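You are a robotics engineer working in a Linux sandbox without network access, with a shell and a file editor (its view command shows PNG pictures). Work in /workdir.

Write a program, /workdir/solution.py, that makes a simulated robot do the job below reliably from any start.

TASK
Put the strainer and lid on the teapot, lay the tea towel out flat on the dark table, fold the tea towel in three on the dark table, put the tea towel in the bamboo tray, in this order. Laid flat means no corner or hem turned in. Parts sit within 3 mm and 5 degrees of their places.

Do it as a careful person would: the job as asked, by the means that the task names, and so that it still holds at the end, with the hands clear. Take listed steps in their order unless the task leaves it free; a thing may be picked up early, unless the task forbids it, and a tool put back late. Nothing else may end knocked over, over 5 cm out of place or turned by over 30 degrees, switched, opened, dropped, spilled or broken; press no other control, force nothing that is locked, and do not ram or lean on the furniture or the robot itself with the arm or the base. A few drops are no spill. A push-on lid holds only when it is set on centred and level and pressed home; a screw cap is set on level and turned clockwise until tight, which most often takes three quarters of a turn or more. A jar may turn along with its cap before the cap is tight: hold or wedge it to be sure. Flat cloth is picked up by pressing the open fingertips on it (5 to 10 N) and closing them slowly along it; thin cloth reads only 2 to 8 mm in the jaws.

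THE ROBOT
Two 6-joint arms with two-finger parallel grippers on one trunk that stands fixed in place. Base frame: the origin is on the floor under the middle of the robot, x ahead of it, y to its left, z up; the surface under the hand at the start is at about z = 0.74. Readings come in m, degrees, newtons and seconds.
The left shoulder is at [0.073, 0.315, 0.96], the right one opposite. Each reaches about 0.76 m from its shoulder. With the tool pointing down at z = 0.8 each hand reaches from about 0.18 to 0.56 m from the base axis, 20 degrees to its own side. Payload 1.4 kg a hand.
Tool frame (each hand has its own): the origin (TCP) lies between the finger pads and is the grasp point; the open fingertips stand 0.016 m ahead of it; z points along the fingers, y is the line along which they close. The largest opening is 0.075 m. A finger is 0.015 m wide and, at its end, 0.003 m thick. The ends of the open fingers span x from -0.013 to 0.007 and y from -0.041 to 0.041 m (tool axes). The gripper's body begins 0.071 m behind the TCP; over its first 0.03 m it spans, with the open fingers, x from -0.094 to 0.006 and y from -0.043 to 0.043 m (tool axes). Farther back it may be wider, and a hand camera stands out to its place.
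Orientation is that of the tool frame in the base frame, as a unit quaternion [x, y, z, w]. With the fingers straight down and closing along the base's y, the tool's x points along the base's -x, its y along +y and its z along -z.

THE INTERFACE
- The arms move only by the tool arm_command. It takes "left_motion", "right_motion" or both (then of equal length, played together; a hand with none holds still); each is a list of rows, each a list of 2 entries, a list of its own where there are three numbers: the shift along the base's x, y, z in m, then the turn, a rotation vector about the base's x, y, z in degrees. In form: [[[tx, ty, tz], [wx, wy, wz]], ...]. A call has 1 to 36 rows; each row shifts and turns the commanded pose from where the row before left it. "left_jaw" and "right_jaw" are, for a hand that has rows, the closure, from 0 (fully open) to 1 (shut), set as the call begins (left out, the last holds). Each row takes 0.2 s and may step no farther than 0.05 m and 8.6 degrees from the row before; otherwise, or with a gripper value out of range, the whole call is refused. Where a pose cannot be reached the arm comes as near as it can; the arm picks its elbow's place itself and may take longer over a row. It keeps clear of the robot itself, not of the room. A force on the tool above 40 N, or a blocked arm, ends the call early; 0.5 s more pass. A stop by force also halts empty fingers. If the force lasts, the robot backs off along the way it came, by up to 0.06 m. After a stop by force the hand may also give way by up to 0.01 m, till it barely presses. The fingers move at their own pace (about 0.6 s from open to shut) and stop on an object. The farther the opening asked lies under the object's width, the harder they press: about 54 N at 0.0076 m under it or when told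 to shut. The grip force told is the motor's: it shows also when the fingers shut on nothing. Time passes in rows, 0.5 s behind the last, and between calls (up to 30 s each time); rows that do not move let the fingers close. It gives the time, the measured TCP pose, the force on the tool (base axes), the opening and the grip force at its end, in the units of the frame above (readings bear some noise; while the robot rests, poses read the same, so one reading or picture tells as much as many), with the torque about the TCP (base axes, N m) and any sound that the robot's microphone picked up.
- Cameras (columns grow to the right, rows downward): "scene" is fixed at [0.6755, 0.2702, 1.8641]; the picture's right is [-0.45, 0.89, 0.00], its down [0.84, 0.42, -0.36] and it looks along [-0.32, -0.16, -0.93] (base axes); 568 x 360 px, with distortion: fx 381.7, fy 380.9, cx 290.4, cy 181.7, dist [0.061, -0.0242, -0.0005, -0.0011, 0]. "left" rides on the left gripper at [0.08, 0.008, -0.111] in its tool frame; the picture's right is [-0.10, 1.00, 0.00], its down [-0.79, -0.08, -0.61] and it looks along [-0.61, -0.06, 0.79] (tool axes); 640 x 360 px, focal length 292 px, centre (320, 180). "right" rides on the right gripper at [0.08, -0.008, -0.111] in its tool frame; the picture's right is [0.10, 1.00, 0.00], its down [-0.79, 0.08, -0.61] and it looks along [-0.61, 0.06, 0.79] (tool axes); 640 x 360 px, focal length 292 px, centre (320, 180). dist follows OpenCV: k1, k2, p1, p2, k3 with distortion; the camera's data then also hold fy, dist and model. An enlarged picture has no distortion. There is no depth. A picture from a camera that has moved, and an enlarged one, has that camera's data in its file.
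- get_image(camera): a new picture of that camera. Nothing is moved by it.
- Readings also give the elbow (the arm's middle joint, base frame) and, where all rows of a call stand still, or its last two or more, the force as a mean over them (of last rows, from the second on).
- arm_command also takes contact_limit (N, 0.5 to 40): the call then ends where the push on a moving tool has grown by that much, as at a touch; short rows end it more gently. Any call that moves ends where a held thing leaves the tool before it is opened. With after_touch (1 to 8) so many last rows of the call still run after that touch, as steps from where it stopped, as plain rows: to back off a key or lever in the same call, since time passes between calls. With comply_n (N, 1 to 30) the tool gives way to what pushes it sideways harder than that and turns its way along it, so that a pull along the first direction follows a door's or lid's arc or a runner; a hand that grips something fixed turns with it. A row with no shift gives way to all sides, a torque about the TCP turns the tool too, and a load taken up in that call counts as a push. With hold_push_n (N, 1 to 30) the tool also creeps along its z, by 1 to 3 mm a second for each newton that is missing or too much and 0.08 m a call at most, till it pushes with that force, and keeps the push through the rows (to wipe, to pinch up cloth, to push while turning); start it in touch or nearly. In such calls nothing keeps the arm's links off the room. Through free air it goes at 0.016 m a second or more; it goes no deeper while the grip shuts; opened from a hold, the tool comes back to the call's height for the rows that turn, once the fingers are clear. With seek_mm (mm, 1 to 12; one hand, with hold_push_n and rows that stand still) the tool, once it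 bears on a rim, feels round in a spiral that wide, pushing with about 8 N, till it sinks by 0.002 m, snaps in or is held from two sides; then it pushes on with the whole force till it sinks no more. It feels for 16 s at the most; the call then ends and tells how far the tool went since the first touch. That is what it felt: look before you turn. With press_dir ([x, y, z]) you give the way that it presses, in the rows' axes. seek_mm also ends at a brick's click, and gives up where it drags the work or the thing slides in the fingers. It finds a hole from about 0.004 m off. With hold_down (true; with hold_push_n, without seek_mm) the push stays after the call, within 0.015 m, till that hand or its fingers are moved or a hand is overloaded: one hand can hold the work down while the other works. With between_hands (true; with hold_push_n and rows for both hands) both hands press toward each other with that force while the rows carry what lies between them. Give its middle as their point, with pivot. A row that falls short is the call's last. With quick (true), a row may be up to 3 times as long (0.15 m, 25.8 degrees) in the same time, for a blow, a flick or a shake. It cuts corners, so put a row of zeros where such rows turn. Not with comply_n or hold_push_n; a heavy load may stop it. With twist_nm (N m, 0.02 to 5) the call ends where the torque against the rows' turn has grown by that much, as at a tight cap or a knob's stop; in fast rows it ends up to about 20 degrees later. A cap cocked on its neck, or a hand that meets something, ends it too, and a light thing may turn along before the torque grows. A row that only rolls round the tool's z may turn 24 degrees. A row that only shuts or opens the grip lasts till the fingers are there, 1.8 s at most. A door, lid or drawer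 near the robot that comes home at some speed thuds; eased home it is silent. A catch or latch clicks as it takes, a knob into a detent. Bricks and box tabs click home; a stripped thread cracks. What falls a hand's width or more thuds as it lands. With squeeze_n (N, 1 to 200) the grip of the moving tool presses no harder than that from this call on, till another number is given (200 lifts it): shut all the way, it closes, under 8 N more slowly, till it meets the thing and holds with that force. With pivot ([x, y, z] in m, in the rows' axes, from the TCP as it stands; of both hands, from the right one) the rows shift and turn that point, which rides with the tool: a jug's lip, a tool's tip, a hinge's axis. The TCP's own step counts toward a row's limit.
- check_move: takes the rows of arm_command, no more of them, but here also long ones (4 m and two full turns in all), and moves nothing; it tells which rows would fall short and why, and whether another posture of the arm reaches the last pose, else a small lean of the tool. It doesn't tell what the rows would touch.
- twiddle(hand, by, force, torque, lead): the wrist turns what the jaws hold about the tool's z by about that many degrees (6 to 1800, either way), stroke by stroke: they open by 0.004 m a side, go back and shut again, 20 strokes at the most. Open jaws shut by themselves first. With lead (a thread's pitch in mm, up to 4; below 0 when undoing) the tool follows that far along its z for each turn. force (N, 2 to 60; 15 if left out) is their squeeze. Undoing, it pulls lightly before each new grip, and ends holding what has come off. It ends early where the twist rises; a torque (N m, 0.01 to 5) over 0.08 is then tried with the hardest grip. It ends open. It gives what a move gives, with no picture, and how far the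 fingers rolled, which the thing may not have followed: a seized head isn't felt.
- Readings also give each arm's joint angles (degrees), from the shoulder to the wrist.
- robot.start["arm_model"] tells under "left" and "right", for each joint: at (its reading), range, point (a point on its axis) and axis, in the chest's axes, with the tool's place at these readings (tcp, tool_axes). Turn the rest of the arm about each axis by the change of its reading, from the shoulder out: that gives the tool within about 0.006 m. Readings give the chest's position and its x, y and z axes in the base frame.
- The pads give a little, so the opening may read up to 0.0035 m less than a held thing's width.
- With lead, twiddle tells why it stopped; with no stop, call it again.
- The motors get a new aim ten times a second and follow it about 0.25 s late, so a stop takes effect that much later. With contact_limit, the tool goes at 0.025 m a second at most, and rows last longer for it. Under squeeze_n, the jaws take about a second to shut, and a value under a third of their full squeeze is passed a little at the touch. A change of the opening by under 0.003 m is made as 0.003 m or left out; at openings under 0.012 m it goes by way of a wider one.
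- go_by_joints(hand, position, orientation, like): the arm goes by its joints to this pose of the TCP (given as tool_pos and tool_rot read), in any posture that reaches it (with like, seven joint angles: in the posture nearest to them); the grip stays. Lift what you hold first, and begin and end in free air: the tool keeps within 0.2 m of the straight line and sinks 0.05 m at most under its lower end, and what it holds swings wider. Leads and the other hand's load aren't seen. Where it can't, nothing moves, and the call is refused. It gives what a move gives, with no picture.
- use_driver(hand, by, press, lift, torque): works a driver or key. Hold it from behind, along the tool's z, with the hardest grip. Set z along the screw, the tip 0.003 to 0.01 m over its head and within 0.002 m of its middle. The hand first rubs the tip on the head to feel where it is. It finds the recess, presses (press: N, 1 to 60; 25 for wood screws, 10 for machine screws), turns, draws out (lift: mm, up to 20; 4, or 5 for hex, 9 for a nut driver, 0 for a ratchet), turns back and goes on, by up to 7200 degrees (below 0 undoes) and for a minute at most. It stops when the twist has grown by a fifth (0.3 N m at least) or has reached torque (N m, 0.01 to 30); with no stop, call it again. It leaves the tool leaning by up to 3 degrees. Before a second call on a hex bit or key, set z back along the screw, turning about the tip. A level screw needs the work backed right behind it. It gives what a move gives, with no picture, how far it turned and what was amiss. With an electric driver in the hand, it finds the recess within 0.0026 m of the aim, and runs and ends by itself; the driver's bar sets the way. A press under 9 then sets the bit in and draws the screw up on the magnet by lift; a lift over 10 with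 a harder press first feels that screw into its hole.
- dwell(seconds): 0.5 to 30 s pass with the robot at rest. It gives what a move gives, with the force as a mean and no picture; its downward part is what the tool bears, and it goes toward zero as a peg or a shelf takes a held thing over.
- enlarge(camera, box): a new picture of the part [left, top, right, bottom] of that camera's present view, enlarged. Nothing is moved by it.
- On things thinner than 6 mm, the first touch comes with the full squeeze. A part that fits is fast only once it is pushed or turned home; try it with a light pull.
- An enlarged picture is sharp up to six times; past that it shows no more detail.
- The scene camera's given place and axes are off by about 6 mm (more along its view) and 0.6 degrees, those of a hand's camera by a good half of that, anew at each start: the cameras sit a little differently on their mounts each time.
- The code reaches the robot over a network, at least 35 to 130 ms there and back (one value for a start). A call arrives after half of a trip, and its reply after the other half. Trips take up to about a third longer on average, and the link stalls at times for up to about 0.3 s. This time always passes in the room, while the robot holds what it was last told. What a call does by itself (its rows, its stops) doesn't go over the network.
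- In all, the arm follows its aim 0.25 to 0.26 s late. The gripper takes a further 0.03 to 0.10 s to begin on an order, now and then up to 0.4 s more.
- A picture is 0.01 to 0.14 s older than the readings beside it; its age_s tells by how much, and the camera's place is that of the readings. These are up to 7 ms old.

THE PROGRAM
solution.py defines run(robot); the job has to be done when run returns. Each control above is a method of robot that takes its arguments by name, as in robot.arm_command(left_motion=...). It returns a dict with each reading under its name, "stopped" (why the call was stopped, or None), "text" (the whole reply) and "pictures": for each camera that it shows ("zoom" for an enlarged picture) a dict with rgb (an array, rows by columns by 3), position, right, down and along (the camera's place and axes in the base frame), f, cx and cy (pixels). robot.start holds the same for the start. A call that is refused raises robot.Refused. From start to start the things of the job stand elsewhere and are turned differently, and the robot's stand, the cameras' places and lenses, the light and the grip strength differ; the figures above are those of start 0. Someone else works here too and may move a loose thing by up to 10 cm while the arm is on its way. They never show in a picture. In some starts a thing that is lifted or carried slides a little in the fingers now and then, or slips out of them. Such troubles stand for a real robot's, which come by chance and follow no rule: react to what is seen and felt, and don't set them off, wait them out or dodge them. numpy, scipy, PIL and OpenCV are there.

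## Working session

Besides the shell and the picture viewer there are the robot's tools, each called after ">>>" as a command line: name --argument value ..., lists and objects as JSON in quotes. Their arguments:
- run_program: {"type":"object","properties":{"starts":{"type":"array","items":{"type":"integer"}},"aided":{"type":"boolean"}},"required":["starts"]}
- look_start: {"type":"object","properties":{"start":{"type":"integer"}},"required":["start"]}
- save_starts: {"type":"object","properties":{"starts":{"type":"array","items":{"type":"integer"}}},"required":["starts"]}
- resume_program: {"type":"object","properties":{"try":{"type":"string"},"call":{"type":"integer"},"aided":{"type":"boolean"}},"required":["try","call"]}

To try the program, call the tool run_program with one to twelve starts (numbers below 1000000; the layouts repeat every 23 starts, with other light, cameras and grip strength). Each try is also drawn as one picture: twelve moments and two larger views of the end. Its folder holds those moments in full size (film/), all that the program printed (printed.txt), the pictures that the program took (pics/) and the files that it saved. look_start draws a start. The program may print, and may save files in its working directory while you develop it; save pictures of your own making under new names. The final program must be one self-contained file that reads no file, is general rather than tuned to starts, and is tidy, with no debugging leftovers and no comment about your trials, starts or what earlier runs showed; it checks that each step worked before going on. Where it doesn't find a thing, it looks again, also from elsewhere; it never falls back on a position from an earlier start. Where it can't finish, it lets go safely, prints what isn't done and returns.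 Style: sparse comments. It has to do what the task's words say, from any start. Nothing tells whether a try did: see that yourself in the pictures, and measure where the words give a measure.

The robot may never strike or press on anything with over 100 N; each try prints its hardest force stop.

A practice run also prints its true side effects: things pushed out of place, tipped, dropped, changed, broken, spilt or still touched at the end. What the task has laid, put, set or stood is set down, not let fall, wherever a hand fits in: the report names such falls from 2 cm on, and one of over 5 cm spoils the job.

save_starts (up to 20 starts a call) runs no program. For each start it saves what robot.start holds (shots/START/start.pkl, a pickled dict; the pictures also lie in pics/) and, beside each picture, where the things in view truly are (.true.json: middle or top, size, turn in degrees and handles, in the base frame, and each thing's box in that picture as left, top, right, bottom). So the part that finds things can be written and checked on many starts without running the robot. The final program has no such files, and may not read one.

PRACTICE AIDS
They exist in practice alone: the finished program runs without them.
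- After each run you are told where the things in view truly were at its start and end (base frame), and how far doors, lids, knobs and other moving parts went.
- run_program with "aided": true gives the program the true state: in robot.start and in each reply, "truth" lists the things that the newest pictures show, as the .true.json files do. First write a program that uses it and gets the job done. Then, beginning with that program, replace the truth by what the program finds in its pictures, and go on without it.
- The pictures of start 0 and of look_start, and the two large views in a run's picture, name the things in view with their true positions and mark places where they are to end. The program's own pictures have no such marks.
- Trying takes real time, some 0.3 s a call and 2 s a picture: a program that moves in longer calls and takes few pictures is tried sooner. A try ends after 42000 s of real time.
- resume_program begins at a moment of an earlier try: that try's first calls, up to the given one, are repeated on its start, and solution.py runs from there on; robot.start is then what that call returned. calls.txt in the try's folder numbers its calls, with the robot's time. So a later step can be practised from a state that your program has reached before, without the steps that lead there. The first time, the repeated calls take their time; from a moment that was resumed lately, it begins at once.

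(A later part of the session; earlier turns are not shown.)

```bash
cd /workdir; ls; wc -l src/*
```

```text
build.py
dev.py
ed.py
exp
lg.sh
mont.py
pics
runs
sheet.py
shots
solution.py
src
start0
t1.py
t10.py
t100.py
t101.py
t102.py
t103.py
t104.py
t105.py
t106.py
t107.py
t108.py
t109.py
t11.py
t12.py
t13.py
t14.py
t15.py
t16.py
t17.py
t18.py
t19.py
t2.py
t20.py
t21.py
t22.py
t23.py
t24.py
t25.py
t26.py
t27.py
t28.py
t29.py
t3.py
t30.py
t31.py
t32.py
t33.py
t34.py
t35.py
t36.py
t37.py
t38.py
t39.py
t4.py
t40.py
t41.py
t42.py
t43.py
t44.py
t45.py
t46.py
t47.py
t48.py
t49.py
t5.py
t50.py
t51.py
t52.py
t53.py
t54.py
t55.py
t56.py
t57.py
t58.py
t59.py
t6.py
t60.py
t61.py
t62.py
t63.py
t64.py
t65.py
t66.py
t67.py
t68.py
t69.py
t7.py
t70.py
t71.py
t72.py
t73.py
t74.py
t75.py
t76.py
t77.py
t78.py
t79.py
t8.py
t80.py
t81.py
t82.py
t83.py
t84.py
t85.py
t86.py
t87.py
t88.py
t89.py
t9.py
t90.py
t91.py
t92.py
t93.py
t94.py
t95.py
t96.py
t97.py
t98.py
t99.py
t_ik.py
tags.py
tmp
   211 src/a_base.py
   208 src/b_see.py
   190 src/c_rig.py
   227 src/d_room.py
   135 src/e_round.py
   185 src/e_shape.py
   327 src/f_teapot.py
   542 src/f_towel.py
    31 src/z_run.py
  2056 total
```

View /workdir/tmp/m1.png

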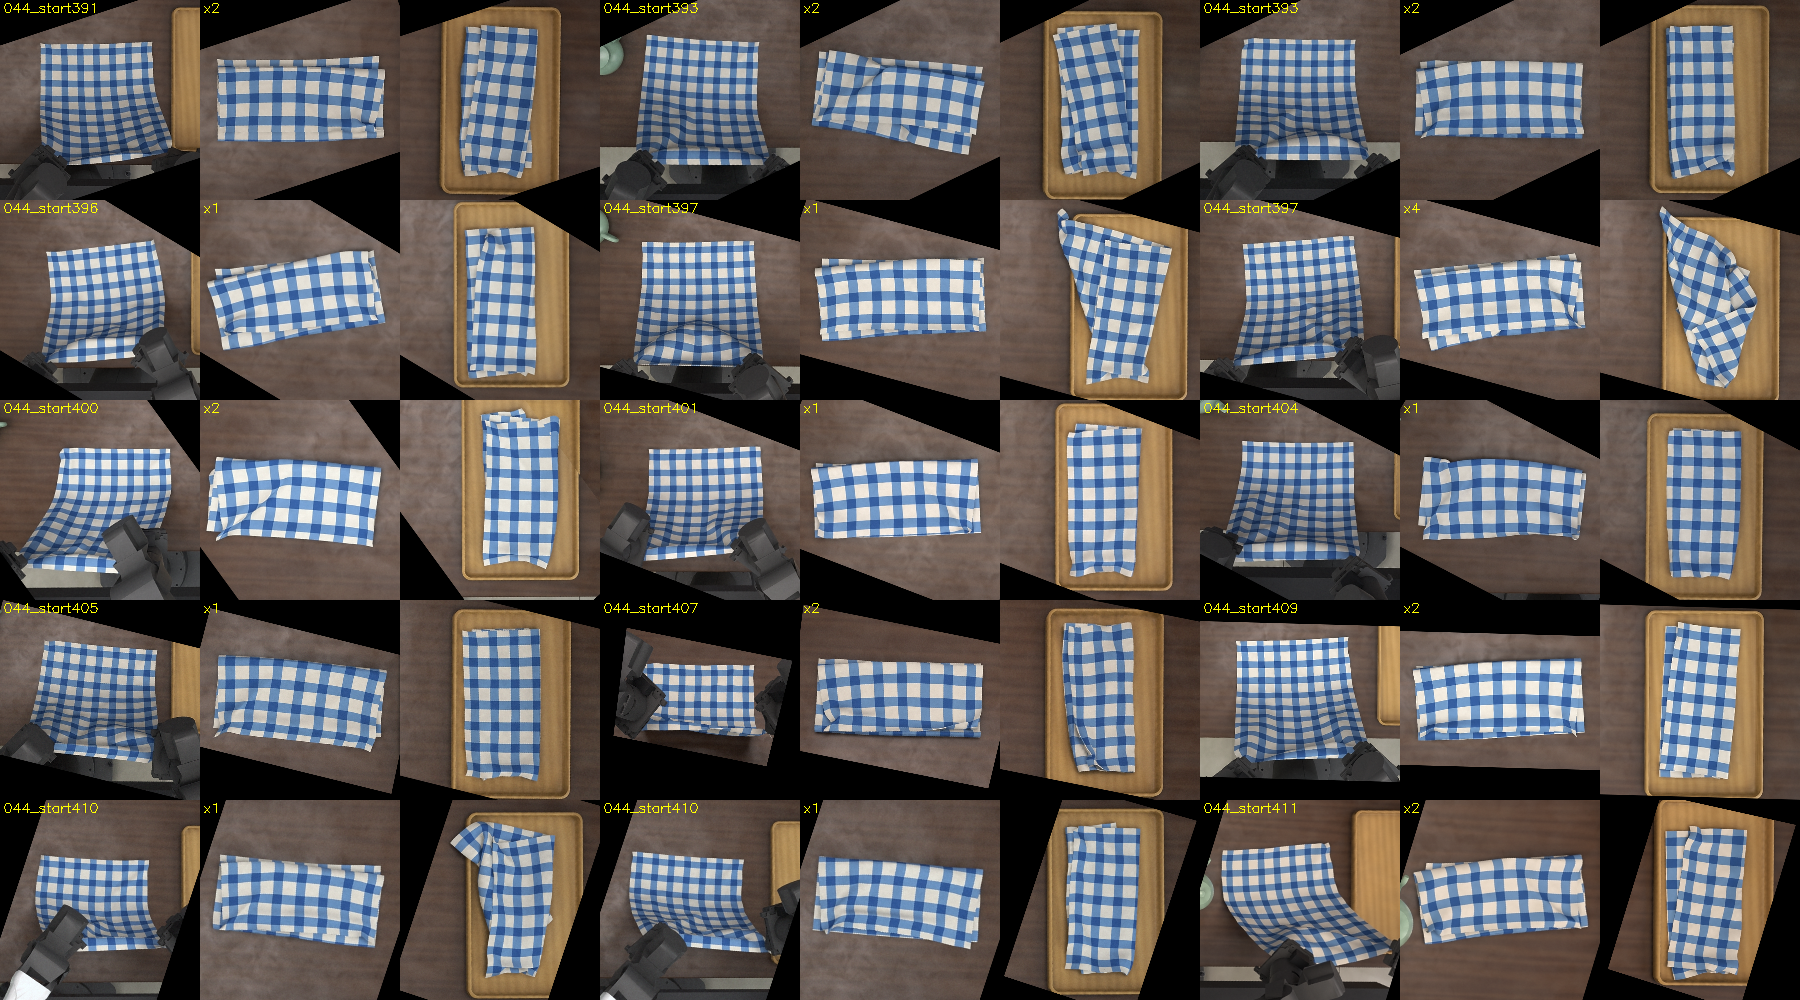

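```bash
cd /workdir; cat src/f_towel.py
```

```text
class Towel:
    """Spreads, folds and stows the towel."""

    STEPS = "lay the tea towel out flat", "fold the tea towel in three", "put the tea towel in the tray"
    HOVER = TABLE + 0.12
    RUN = 0.44
    THIRD = 0.133
    OPEN = 0.112
    # Ways to pinch: how far in, the angle between the fingers' line and the way in, and the closure to begin with.
    FLAT = (0.015, 90, 0.5), (0.017, 65, 0.5), (0.014, 45, 0.5), (0.017, 90, 0.3)
    BUNCHED = (0.015, 90, 0.5), (0.027, 90, 0.4), (0.012, 0, 0.5), (0.02, 60, 0.3)
    # The worth of a hem of cloth folded from corner to corner: by whether it is a short one, and by its layer.
    HEMS = {(True, 1): 1.6, (True, -1): 0.2, (False, 1): 0.35, (False, -1): 0.03}

    def __init__(self, rig, room, planner):
        self.rig, self.room, self.planner = rig, room, planner
        self.grips, self.corners, self.missed, self.done = {}, {}, [], []
        self.stage = self.scoops = self.flaws = 0
        self.hung, self.luck = np.zeros(2), np.random.default_rng(1)

    def find(self):
        """The towel as it lies, with the hands out of the way; it looks again with them elsewhere."""
        for way in range(3):
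            self.planner.park(way=way)
            if shape := self.look():
                return shape
        raise Failure("the tea towel is not to be seen")

    def look(self):
        whole = self.rig.look("scene")
        if not self.grips:
            self.room.survey(whole)
        grid = Grid([0.05, -0.9], [0.95, 0.9], 0.004)
        blue = whole.sample(Colours(whole.rgb, 0.6).blue.astype(np.float32), grid.points()) > 0.5
        parts = blobs(morph(morph(blue, cv2.MORPH_CLOSE, 5), cv2.MORPH_OPEN, 2), 200)
        if not parts:
            return None
        cells = grid.place(np.argwhere(morph(parts[0], cv2.MORPH_DILATE, 10)))
        view = self.rig.close_up("scene", on_cloth(cells))
        shape = Shape(view, Grid(cells.min(0), cells.max(0), 0.001))
        if shape.area < 0.005:
            return None
        cut = shape.outline[~view.shows(on_cloth(shape.outline), 3)]
        if len(cut) < 5 or self.grips:
            return shape
        shared = on_cloth(shape.about(cut[len(cut) // 2], 0.07)[::7])
        return Shape(widened(view, self.peek(cut), shared), Grid(cells.min(0) - 0.07, cells.max(0) + 0.07, 0.001))

    def peek(self, places):
        """A hand's picture of what lies round places at the edge of the scene camera's view."""
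        hand = min(HANDS, key=lambda h: self.reach(h, places.mean(0)))
        out = places.mean(0) - self.rig.arms[hand].base
        radius, lean = np.interp(norm(out), [0.2, 0.47, 0.7], [0.22, 0.27, 0.48]), np.interp(norm(out), [0.3, 0.47], [0, 18])
        self.planner.travel({hand: self.rig.polar(hand, SIDE[hand] * bearing(out), radius, 0.98, lean)}, jaws={hand: 0})
        self.rig.sight(hand)
        return self.rig.close_up(hand, on_cloth(np.concatenate([places + 0.1 * heading(a) for a in range(0, 360, 45)])))

    def ways(self, pick, hand):
        """Ways for a hand to pinch its corner: a place, the line along which the fingers close, and their closure."""
        c = pick[hand]
        side = np.sign(left_of(c.inward) @ (pick[OTHER[hand]].tip - c.tip)) if len(pick) == 2 else 1
        return [(c.tip + inset * c.inward, heading(bearing(c.inward) + side * angle), closure)
                for inset, angle, closure in (self.FLAT if c.flat else self.BUNCHED)]

    def press(self, spots, rots):
        """Sets open fingertips on the cloth and leans on them; returns the hands that got there."""
        rig = self.rig

        def pose(h, z):
            floor = TABLE + 0.006 * (self.room.off_tray(spots[h][0]) < 0)
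            return at(spots[h][0], floor + z) - TIP * rots[h][:, 2], rots[h]

        def pressed(h):
            pos, rot = pose(h, -0.006)
            return pos - rig.arms[h].give(pos, rot, 6 * UP), rot

        rig.move({h: [pose(h, 0.022)] for h in spots}, step=0.04, jaws={h: spot[2] for h, spot in spots.items()})
        rig.settle(spots)
        hands = [h for h in spots if norm(rig.tip(h)[:2] - spots[h][0]) < 0.015]
        if hands and rig.move({h: [pose(h, 0), pressed(h)] for h in hands}, step=0.008) and len(hands) == 2:
            for h in hands:
                rig.move({h: [pressed(h)]}, step=0.008)
        return hands

    def pinch(self, pick):
        """Pinches the cloth up at each hand's corner, trying its ways in turn; lets go if one hand has no luck."""
        rig, spots, down = self.rig, {}, False
        self.corners, rounds = pick, list(zip(*(self.ways(pick, h) for h in pick)))
        for tries in rounds:
            hands = [h for h in pick if h not in self.grips]
            spots.update({h: way for h, way in zip(pick, tries) if h in hands})
            rots, cost = self.planner.grips(spots)
            if cost > 12:
                continue
            if down:
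                rig.move({h: [(rig.pos(h) + 0.015 * UP, rig.rot(h))] for h in hands}, step=0.04)
            elif self.planner.travel({h: (at(spots[h][0], self.HOVER), rots[h]) for h in hands}, jaws={h: spots[h][2] for h in hands}):
                for h in hands:
                    rig.sight(h)
            else:
                break
            down = True
            if hands := self.press({h: spots[h] for h in hands}, rots):
                rig.jaws(dict.fromkeys(hands, 1), rows=2)
            least = 0.0008 if tries is rounds[-1] else 0.00135
            self.grips.update({h: rots[h] for h in hands if rig.width(h) >= least and rig.squeeze(h) > 4.5})
            if len(self.grips) == len(pick):
                self.missed = []
                return True
        self.missed += [c.tip for h, c in pick.items() if h not in self.grips]
        if down:
            self.grips = rots
            self.release()
        return False

    def holds(self):
        return not self.rig.slipped & set(self.grips)

    def release(self):
        hands, self.grips = list(self.grips), {}
        self.rig.jaws(dict.fromkeys(hands, 0.3))
        self.rig.settle(hands)
        self.rig.shift({h: 0.02 * UP - 0.035 * self.rig.rot(h)[:, 2] for h in hands}, step=0.025)

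    def carry(self, tips, ends, **options):
        """Takes the held cloth along a path, going on after a stop unless it has slipped."""
        for _ in range(3):
            stopped = self.planner.follow(tips, ends, **options)
            if not self.holds():
                raise Mishap
            gaps = np.max([norm(np.array(points) - self.rig.tip(h)) for h, points in tips.items()], 0)
            if not stopped or gaps[-1] < 0.02:
                return
            tips = {h: points[min(gaps.argmin() + 1, len(points) - 1):] for h, points in tips.items()}
        if gaps[-1] > 0.05:
            raise Mishap

    def put_down(self):
        """Lays down whatever is still held: where it was taken if it is hardly lifted, trailed out if it hangs from one hand."""
        rig = self.rig
        lost = [h for h in self.grips if h in rig.slipped]
        if lost:
            rig.jaws(dict.fromkeys(lost, 0.3))
        self.grips = {h: rot for h, rot in self.grips.items() if h not in lost}
        low = all(rig.tip(h)[2] < TABLE + 0.14 for h in self.grips)
        if lost and not low:
            self.planner.park(lost)
            with contextlib.suppress(Mishap):
                self.trail_out(*self.grips)
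        if self.grips and low:
            self.planner.follow({h: [at(rig.tip(h), TABLE + 0.025)] for h in self.grips}, self.grips, step=0.03)
        elif self.grips and self.holds():
            spots = self.plot(list(self.grips), 0.2 * (len(self.grips) - 1), 0.2, 0.2, 0.1, range(-90, 91, 30))[0]
            self.planner.follow({h: [at(p, max(rig.tip(h)[2], TABLE + 0.1)), at(p, TABLE + 0.02)] for h, p in spots.items()}, self.grips)
        if self.grips:
            self.release()

    def stretch(self):
        """Draws the hands apart until the cloth is taut, eases off, and returns its span."""
        rig = self.rig
        rig.settle()
        while self.holds():
            line = rig.tip("left") - rig.tip("right")
            lag = (rig.aim["left"][0] - rig.aim["right"][0] - rig.reading("left")[0] + rig.reading("right")[0]) @ unit(line)
            if lag > 0.026:
                by = unit(line) * (lag - 0.004) / 2
                rig.shift({"left": -by, "right": by})
                rig.settle()
            elif norm(line) < 0.42:
                if not rig.shift({h: SIDE[h] * 0.018 * unit(line) for h in HANDS}):
                    continue
            else:
                rig.slipped |= {h for h in HANDS if rig.width(h) < 0.0005}
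            if self.holds():
                return norm(rig.tip("left") - rig.tip("right"))
        raise Mishap

    def reach(self, hand, spot, most=0.52):
        radius = norm(spot - self.rig.arms[hand].base)
        return (over(radius, most, 0.06) + over(radius, most - 0.2, 0.5) + over(-radius, -0.25, 0.06)
                + over(-spot[..., 0], -0.275, 0.025))

    def access(self, hand, spot, most=0.52):
        """The cost of pinching or letting go at a place; far out the hand leans, and needs room behind it."""
        room, out = self.room, spot - self.rig.arms[hand].base
        behind = spot - unit(out) * np.interp(norm(out), [0.42, 0.56], [0, 0.12])[..., None]
        crowding = over(-room.off_things(spot), -0.07, 0.04) + np.minimum(over(-room.off_things(behind), -0.05, 0.022), 1.5)
        return (self.reach(hand, spot, most) + crowding
                + over(-abs(room.off_tray(spot)), -0.03, 0.025) + over(-room.on_table(spot), -0.02, 0.012))

    def strain(self, pick):
        """The cost of the hands' turns for a pick, in the easier of two ways."""
        return min(self.planner.grips({h: self.ways(pick, h)[k] for h in pick})[1] + k for k in (0, 2))

    def plot(self, hands, span, run, width, border, angles, extra=None, judge=None, taper=0.0, most=0.52):
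        """The best place to lay hanging cloth: the hands' last places, and the way in which it trails."""
        room = self.room
        x, y, angle = np.meshgrid(room.near + np.arange(0.025, 0.56, 0.015), np.arange(-0.6, 0.61, 0.015), list(angles))
        middle, trail = np.c_[x.ravel(), y.ravel()], heading(angle.ravel())
        across = left_of(trail) * np.sign(trail[:, :1])
        spots = {h: middle + SIDE[h] * span / 2 * across for h in hands}
        cost = sum(self.access(h, p, most) + self.reach(h, p + trail * run, 0.7) for h, p in spots.items())
        for spot, radius, _ in room.solids():
            a, b = dot(spot - middle, trail), dot(spot - middle, across)
            gap = np.hypot(np.maximum(abs(a - run / 2) - run / 2, 0), np.maximum(abs(b) - width / 2, 0)) - radius
            cost = cost + over(-gap, -0.04, 0.025)
        keep = np.argsort(cost)[:8000]
        spots, trail = {h: p[keep] for h, p in spots.items()}, trail[keep]
        cover = [(a * run, b * (width - 2 * a * taper)) for a in np.linspace(0, 1, 9) for b in np.linspace(-0.5, 0.5, 5)]
        cloth = middle[keep, None] + np.array(cover) @ np.stack([trail, across[keep]], 1)
        cost = cost[keep] + over(-room.on_table(cloth).min(1), -border, 0.015) + (extra(spots, trail, room.off_tray(cloth)) if extra else 0)
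        least = np.inf
        for k in np.argsort(cost)[np.arange(24) ** 2 // 2]:
            place = {h: p[k] for h, p in spots.items()}, trail[k]
            if cost[k] < least and (total := cost[k] + (judge(*place) if judge else 0)) < least:
                least, best = total, place
        return best

    def flat_plot(self, span):
        """The place for laying the towel flat, away from the robot, by a short hem."""
        def extra(spots, trail, tray):
            wall = over(spots["left"][:, 0], self.room.far - 0.065, 0.02) + over(spots["right"][:, 0], self.room.far - 0.05, 0.012)
            return ((1 + trail[:, 0]) / 0.04 + over(-tray.min(1), -0.035, 0.02) + wall
                    + sum(self.reach(h, p + self.RUN * trail) + 0.5 * self.access(h, p + 0.39 * trail) for h, p in spots.items()))

        def judge(spots, trail):
            return self.headroom(spots, trail)[0] + self.fit(spots, trail, self.RUN, 0.425)

        return self.plot(HANDS, span, 0.4, 0.3, 0.025, range(156, 205, 4), extra, judge, most=0.7)

    def fit(self, spots, trail, along, height):
        """The cost of holding a short hem at a point over the trail."""
        tips = {h: at(p + along * trail, TABLE + height) for h, p in spots.items()}
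        return sum(self.planner.choices(h, tips[h], tool(bearing(-trail) + SIDE[h] * 45, 20), tips[OTHER[h]])[2].min() for h in HANDS)

    def headroom(self, spots, trail):
        """The cost of letting go of a short hem at the far places, and the lowest height at which the hands fit in."""
        return min((self.fit(spots, trail, 0, z) + 70 * (z - 0.04), z) for z in (0.04, 0.055, 0.07))

    def interim_plot(self, span, run, start, border, angles, hems, taper=0.0):
        """A place where short hems, given by their ends along and to the left of the trail, are easy to take next."""
        def picks(spots, trail, hem):
            middle = (spots["left"] + spots["right"]) / 2
            a, b = (middle + p * trail + q * left_of(trail) for p, q in hem)
            along = unit(b - a)
            square = left_of(along) * np.sign(dot(left_of(along), middle + trail * run / 2 - a))[..., None]
            return [{h: Corner(a, unit(square + along), 1, True), OTHER[h]: Corner(b, unit(square - along), 1, True)} for h in HANDS]

        def burden(pick):
            return sum(self.access(h, c.tip) + over(-self.planner.off_arm(h, c.tip, pick[OTHER[h]].tip), -0.23, 0.03)
                       for h, c in pick.items())

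        def extra(spots, trail, tray):
            costs = [np.min([burden(pick) for pick in picks(spots, trail, hem)], 0) for hem in hems]
            far = sum(over(norm(p + start * trail - self.rig.arms[h].base), 0.72, 0.02) for h, p in spots.items())
            return np.min(costs, 0) + 0.5 * np.minimum(np.max(costs, 0), 6) + (tray < 0).mean(1) + far

        def judge(spots, trail):
            return self.strain(min((pick for hem in hems for pick in picks(spots, trail, hem)), key=burden))

        return self.plot(HANDS, span, run, span + 0.03, border, angles, extra, judge, taper)

    def turned(self, inward):
        """The hands' turns that keep each pinch as it was made when the way into the cloth changes."""
        return {h: turn([0, 0, bearing(inward[h]) - bearing(self.corners[h].inward)]) @ rot for h, rot in self.grips.items()}

    def pitched(self, way, lean):
        """The same for cloth that leads one way from all hands, with the fingers leaning that way."""
        return {h: turn(at(-lean * left_of(way), 0)) @ rot for h, rot in self.turned(dict.fromkeys(self.grips, way)).items()}

    def sweep(self, spots, trail, way, ends, **options):
        """Carries the cloth through points given by distance along the trail and height."""
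< truncated lines 275-289 >
...t(self.rig.tip(h), TABLE + 0.1)] + [at(middle + SIDE[h] * apart / 2 * across, TABLE + z) for z in (0.36, 0.44)]
                    for h in HANDS}, ends, ease=3)
        return self.stretch()

    def lay_flat(self, span, ends):
        """Lays the towel, hanging near the robot by a short hem, out as far as it goes."""
        spots, trail = self.flat_plot(span)
        self.sweep(spots, trail, [(self.RUN, 0.425)], ends, ease=3)
        way = np.array([(0.91, 0.385), (0.63, 0.29), (0.31, 0.185), (0.11, 0.095), (0, self.headroom(spots, trail)[1])]) * [self.RUN, 1]
        self.sweep(spots, trail, way, ends, step=0.04, ease=3)
        self.release()

    def lay_end(self, span):
        """Lays the hem that hangs free where both hands can take it from behind, and the rest in pleats."""
        spots, trail = self.interim_plot(span, 0.21, 0.31, 0.025, range(-40, 41, 8), [((0.21, 0.145), (0.21, -0.145))])
        ends = self.turned({h: trail - SIDE[h] * left_of(trail) for h in HANDS})
        self.sweep(spots, trail, [(0.31, 0.43)], ends, ease=5)
        way = [(0.24, 0.37), (0.09, 0.3), (0, 0.26), (0.01, 0.19), (0.11, 0.11), (0.06, 0.06), (0, 0.02)]
        self.sweep(spots, trail, way, ends, step=0.04, ease=2)
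        self.release()

    def lay_peaks(self, span, top):
        """Lays the towel folded from corner to corner; top is the side of the upper layer's short hem, or 0 if that isn't known."""
        hems = [((0, s * span / 2), (0.22, s * (span / 2 - 0.15))) for s in (1, -1) if s != -top]
        angles = [*range(-40, 41, 10)] + [*range(140, 221, 10)] * abs(top)
        spots, trail = self.interim_plot(span, 0.26, 0.34, 0.015, angles, hems, 0.15)
        self.lay(spots, trail, 0.23, 0.11, self.turned({h: spots[OTHER[h]] - spots[h] for h in HANDS}))

    def trail_out(self, hand):
        """Hangs the towel by one corner and trails it out on the table."""
        def extra(spots, trail, tray):
            tail = spots[hand] + trail * 0.48
            return self.access(OTHER[hand], tail) + self.reach(hand, tail, 0.61) + 0.5 * (tray < 0).mean(1)

        spots, trail = self.plot([hand], 0, 0.55, 0.2, 0.05, -SIDE[hand] * np.arange(45, 136, 15), extra)
        ends, tip, self.hung = self.turned({hand: trail}), self.rig.tip(hand), spots[hand]
        start = spots[hand] + trail * 0.55
        self.carry({hand: [at(tip, max(tip[2], TABLE + 0.15)), at((tip[:2] + start) / 2, TABLE + 0.45)]}, ends)
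        self.lay(spots, trail, 0.47, 0.08, ends)

    def spread(self, behind, top):
        """Hangs the towel between the two held corners, feels which they are, and lays it down."""
        apart = min(norm(self.corners["left"].tip - self.corners["right"].tip) - 0.05, 0.38)
        spots, trail = self.flat_plot(min(apart, 0.27))
        ends = self.turned({h: (trail if behind else -trail) + SIDE[h] * left_of(trail) for h in HANDS})
        ends = {h: turn(at(40 * behind * left_of(trail), 0)) @ rot for h, rot in ends.items()}
        along = self.RUN if behind and all(c.flat for c in self.corners.values()) else 0.33
        span = self.hang((spots["left"] + spots["right"]) / 2 + along * trail, trail, apart, ends)
        if span < 0.33 and behind:
            self.lay_flat(span, ends)
        elif span < 0.33:
            self.lay_end(span)
        elif span < 0.415:
            hems = [((0, s * span / 2), (0.27, s * span / 2)) for s in (1, -1)]
            spots, trail = self.interim_plot(span, 0.37, 0.37, 0.06, range(-50, 51, 10), hems)
            self.lay(spots, trail, 0.29, 0.08, self.turned({h: trail - SIDE[h] * left_of(trail) for h in HANDS}), 0.025)
        else:
            self.lay_peaks(span, top)

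    def worth(self, shape, a, b):
        """How much hanging the towel between a left and a right corner should open it."""
        apart, trust = norm(a.tip - b.tip), a.trust * b.trust
        if a.layer or b.layer:
            return 0 if a.layer and b.layer else trust * self.HEMS[apart < 0.33, a.layer + b.layer]
        behind = shape.behind(a, b)
        astride = np.interp(min((behind > 0.02).sum(), (behind < -0.02).sum()) * shape.grid.cell ** 2, [0.0003, 0.0015], [0, 1])
        crumpled = np.interp(shape.area, [0.048, 0.058], [1, 0])
        if apart > 0.44 or any(c.layer for c in shape.corners):
            return trust * (0.3 + 0.4 * max(crumpled, astride * (shape.area < 0.09))) * (1, 1.7, 1.3)[shape.top_side(a, b)]
        if apart > 0.33:
            _, _, length, width = shape.box()
            twisted = astride * (shape.area < min(0.064, 0.8 * length * width))
            return max(trust, 0.35 * crumpled * (apart > 0.93 * length)) * (0.1 + 0.65 * max(crumpled, twisted))
        if not (0.245 < apart < 0.32 and (shape.area > 0.108 or shape.hemmed(a, b))):
            short = np.interp(apart, [0.19, 0.245, 0.25], [0.4 * crumpled, crumpled, 1])
            return 0.8 * trust * short * (1 - 0.7 * astride * (1 - crumpled)) * (0.5 if shape.area > 0.095 else 1)
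        if a.flat and b.flat:
            return 3.0 if behind.mean() > 0 else 1.6
        return 0.5 if shape.area > 0.095 else 1.5 * min(trust / 0.7, 1) * (1 if shape.twist(*((b, a) if a.flat else (a, b))) < 42 else 0.2)

    def options(self, shape):
        """Corners for one hand or for both, with their worth; a flaw that outlasts a second lay calls for a fresh start."""
        afresh = shape.area > self.OPEN and self.flaws % 2
        corners = [c for c in shape.corners if c.trust > 0.6 or shape.area < 0.085]
        if shape.area > 0.07 and not any(c.layer for c in corners):
            corners += [c for c in shape.box_corners() if all(norm(c.tip - d.tip) > 0.03 for d in corners)]
        extent = norm(shape.hull - shape.middle).max()
        for h in HANDS:
            edge = shape.outline[self.access(h, shape.outline).argmin()]
            for c in corners + [Corner(edge, unit(shape.about(edge, 0.04).mean(0) - edge), 0, False)]:
                worth = (0.14 + 0.2 * abs(c.layer)) * c.trust + 0.18 * (norm(c.tip - shape.middle) / extent) ** 2
                yield worth * np.interp(shape.area, [0.035, 0.06], [1, 0.2]) * (0.4 if norm(c.tip - self.hung) < 0.06 else 1), {h: c}
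        for a, b in itertools.permutations(corners, 2):
            if shape.area > 0.027 and norm(a.tip - b.tip) > 0.18 and a.tip[1] > b.tip[1] - 0.08 and not afresh:
                yield self.worth(shape, a, b), {"left": a, "right": b}

    @staticmethod
    def kind(shape, pick):
        """One corner, or two that span a short hem (taken from before or behind), a long hem or a diagonal."""
        size = int(np.digitize(norm(np.ptp([c.tip for c in pick.values()], axis=0)), [0.1, 0.33, 0.44]))
        return size, size == 1 and bool(shape.behind(*pick.values()).mean() > 0)

    def choose(self, shape):
        """The most promising corners; a kind of step that was just repeated counts for less."""
        def merit(worth, pick):
            repeats = len(list(itertools.takewhile(self.kind(shape, pick).__eq__, self.done[::-1])))
            burden = sum(0.2 * self.access(h, c.tip + 0.015 * c.inward) + 0.7 * sum(norm(c.tip - p) < 0.04 for p in self.missed)
                         for h, c in pick.items())
            return np.log(worth + 1e-4) - 0.5 * repeats - burden + self.luck.normal(0, 0.07)

        most, best = -np.inf, None
        for value, pick in sorted(((merit(*option), option[1]) for option in self.options(shape)), key=lambda o: -o[0]):
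            if value > most and (value := value - (self.strain(pick) / 8) ** 2) > most:
                most, best = value, pick
        return best

    def open_up(self, shape):
        pick = self.choose(shape)
        if not self.pinch(pick):
            return
        self.done.append(self.kind(shape, pick))
        self.flaws += shape.area > self.OPEN
        if len(pick) == 1:
            self.trail_out(*pick)
        else:
            self.spread(self.done[-1][1], shape.top_side(*pick.values()))

    def fold(self, shape):
        """Lifts the near hem and lays the towel back and forth in three layers, a finger's room from the tray."""
        room, axis, corners = self.room, shape.box()[1], shape.near_corners()
        if not self.pinch(corners):
            return False
        half = norm(corners["left"].tip - corners["right"].tip) / 2 - 0.014
        middle = (corners["left"].tip + corners["right"].tip) / 2 + 0.011 * axis
        middle = middle + axis * (max(room.near, 0.25) + 0.02 - middle[0])
        spare = room.off_things(middle + 0.146 * left_of(axis) + np.linspace(0, 0.2, 9)[:, None] * axis).min() - 0.03
        middle = middle + left_of(axis) * np.clip(min((0.045 - room.off_tray(shape.outline).min()) / 0.6, spare), 0, 0.05)
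        self.sweep({h: middle + SIDE[h] * half * left_of(axis) for h in HANDS}, axis, [(0.01, 0.06), (0, 0.245)], self.grips, step=0.035)
        shape = self.look()
        if shape is None:
            raise Mishap
        far, across = shape.far_hem(axis)
        if abs(across @ axis) > 0.3 or norm(far - middle - 0.235 * axis) > 0.09:
            raise Mishap
        hem = {h: far + SIDE[h] * half * across for h in HANDS}
        way = [(self.THIRD - 0.01, 0.255), (-0.02, 0.115), (0.02, 0.1), (self.THIRD - 0.04, 0.045), (self.THIRD - 0.011, 0.018)]
        self.sweep(hem, left_of(across), way, self.grips, step=0.03)
        self.release()
        return True

    def lies_ready(self, shape):
        """Whether flat cloth lies free on the table, with its near hem within reach of both hands."""
        room = self.room
        free = min(room.on_table(shape.hull).min() + 0.008, room.off_tray(shape.outline).min(), room.off_things(shape.outline).min())
        return free > 0 and shape.box()[1][0] > 0.9 and len(self.missed) < 3 and self.strain(shape.near_corners()) < 8

    def folded(self, shape):
        """Whether the cloth is a rectangle of a third of its size, with the weave on top in order."""
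        _, axis, length, width = shape.box()
        square = shape.area > (0.82 if self.scoops else 0.87) * length * width
        return 0.265 < length < 0.325 and 0.122 < width < 0.168 and square and shape.threads(axis).real > 0.27

    def stowed(self, shape):
        return self.folded(shape) and self.room.off_tray(shape.hull).max() < 0.002

    def nudge(self, spot, way, distance):
        """Presses on the folded towel and slides it along."""
        spots = {"right": (spot, left_of(way), 0.3)}
        rots = self.planner.grips(spots)[0]
        if self.planner.travel({"right": (at(spot, self.HOVER), rots["right"])}, jaws={"right": 0.3}):
            self.grips = rots
            if self.press(spots, rots):
                self.rig.shift({"right": at((distance + 0.006) * way, 0)}, step=0.008)
            self.release()

    def scoop(self, end, axis, gap):
        """Slides the right hand's lower finger under an end of the folded towel; whether it then holds all layers."""
        rig, hand = self.rig, "right"
        level, end = tool(bearing(axis) - 90), end + left_of(axis) * (-0.01, 0, 0.01)[self.scoops % 3]
        back, tilt = np.interp(gap, [0.015, 0.03], [0.007, 0.014]), np.interp(gap, [0.02, 0.052], [20, 45])

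        def pose(along, z, tilt, force=0):
            rot = turn(at(-tilt * left_of(axis), 0)) @ level
            pos = at(end + along * axis, TABLE + z) + rot @ [0, 0.033 * np.sign(rot[2, 1]), -TIP]
            return pos - rig.arms[hand].give(pos, rot, force * UP), rot

        pos, rot = pose(-back, 0.09, tilt)
        if not self.planner.travel({hand: (pos + TIP * rot[:, 2], rot)}, jaws={hand: 0.2}):
            return False
        rig.sight(hand)
        rig.move({hand: [pose(-back, 0.026, tilt)]}, step=0.04)
        rig.settle([hand])
        rig.move({hand: [pose(-back, 0, tilt), pose(-back, -0.006, tilt, 2)]}, step=0.008)
        under = [pose(0, -0.006, max(tilt, 32), 2), pose(0.035, -0.006, 45, 2)]
        rig.move({hand: under}, step=0.005, swing=3, hold_push_n=2.5, press_dir=[0, 0, -1])
        rig.settle([hand])
        rig.jaws({hand: 1}, rows=2)
        self.grips, self.corners = {hand: level}, {hand: Corner(end, axis, 1, False)}
        self.snap('pinched')
        if 0.0028 <= rig.width(hand) < 0.007 or self.scoops > 4 and rig.width(hand) > 0.002:
            return True
        self.slide_out(axis, 0.035 + back / 2, 0.2)
        return False

    def slide_out(self, axis, distance, closure):
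        """Opens the right hand and draws its finger out from under the cloth."""
        self.grips = {}
        self.rig.jaws({"right": closure})
        self.rig.settle(["right"])
        self.rig.shift({"right": at(-distance * axis, 0.004)}, step=0.01)
        self.rig.shift({"right": 0.05 * UP})

    def stow(self, shape):
        """Hangs the folded towel by one end and lays it along the tray."""
        room, (middle, axis, length, _) = self.room, shape.box()
        axis, self.scoops = axis * np.sign(axis[1]), self.scoops + 1
        end = middle - axis * length / 2
        gap = min(room.off_tray(end), room.off_things(end) - 0.07)
        spare = [d for d in np.arange(0.01, 0.055 - gap, 0.005) if room.off_things(shape.outline + d * axis).min() > 0.008]
        if gap < 0.025 and spare:
            return self.nudge(middle + 0.06 * axis, axis, spare[-1])
        if gap < 0.014 or not self.scoop(end, axis, gap):
            return
        centre, trail, _ = room.tray
        top, spots = end + 0.09 * axis + [0.03, 0], {"right": centre - 0.108 * trail}
        self.sweep({"right": end}, axis, [(0.03, 0.08), (0.07, 0.2)], self.pitched(axis, 15), step=0.035)
        self.carry({"right": [at(top, TABLE + 0.33)]}, self.pitched(unit(top - self.rig.arms["right"].base), 45), step=0.035)
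        self.sweep(spots, trail, [(0.32, 0.32)], self.pitched(trail, 45))
        self.rig.call("dwell", seconds=0.8)
        self.snap('hung')
        way = [(0.32, 0.28), (0.24, 0.225), (0.12, 0.13), (0.04, 0.05), (0, 0.016)]
        self.sweep(spots, trail, way, self.pitched(trail, 0), step=0.03)
        self.slide_out(trail, 0.02, 0.7)

    def finish(self, seconds):
        """Does whichever step the towel's state calls for, until it lies folded in the tray."""
        end = self.rig.state["t"] + seconds
        while self.rig.state["t"] < end:
            shape = self.find()
            try:
                if self.stage == 2 and self.stowed(shape):
                    self.stage = 3
                    return
                if self.stage == 2 and self.folded(shape) and self.scoops < 8 and self.room.off_tray(shape.middle) > 0:
                    self.stow(shape)
                elif shape.flat() and self.lies_ready(shape):
                    self.stage, self.scoops, self.flaws = 1, 0, 0
                    self.stage += self.fold(shape)
                else:
                    self.stage = 0
                    self.open_up(shape)
            except Mishap:
                self.put_down()
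        raise Failure("the tea towel has taken too long")
```

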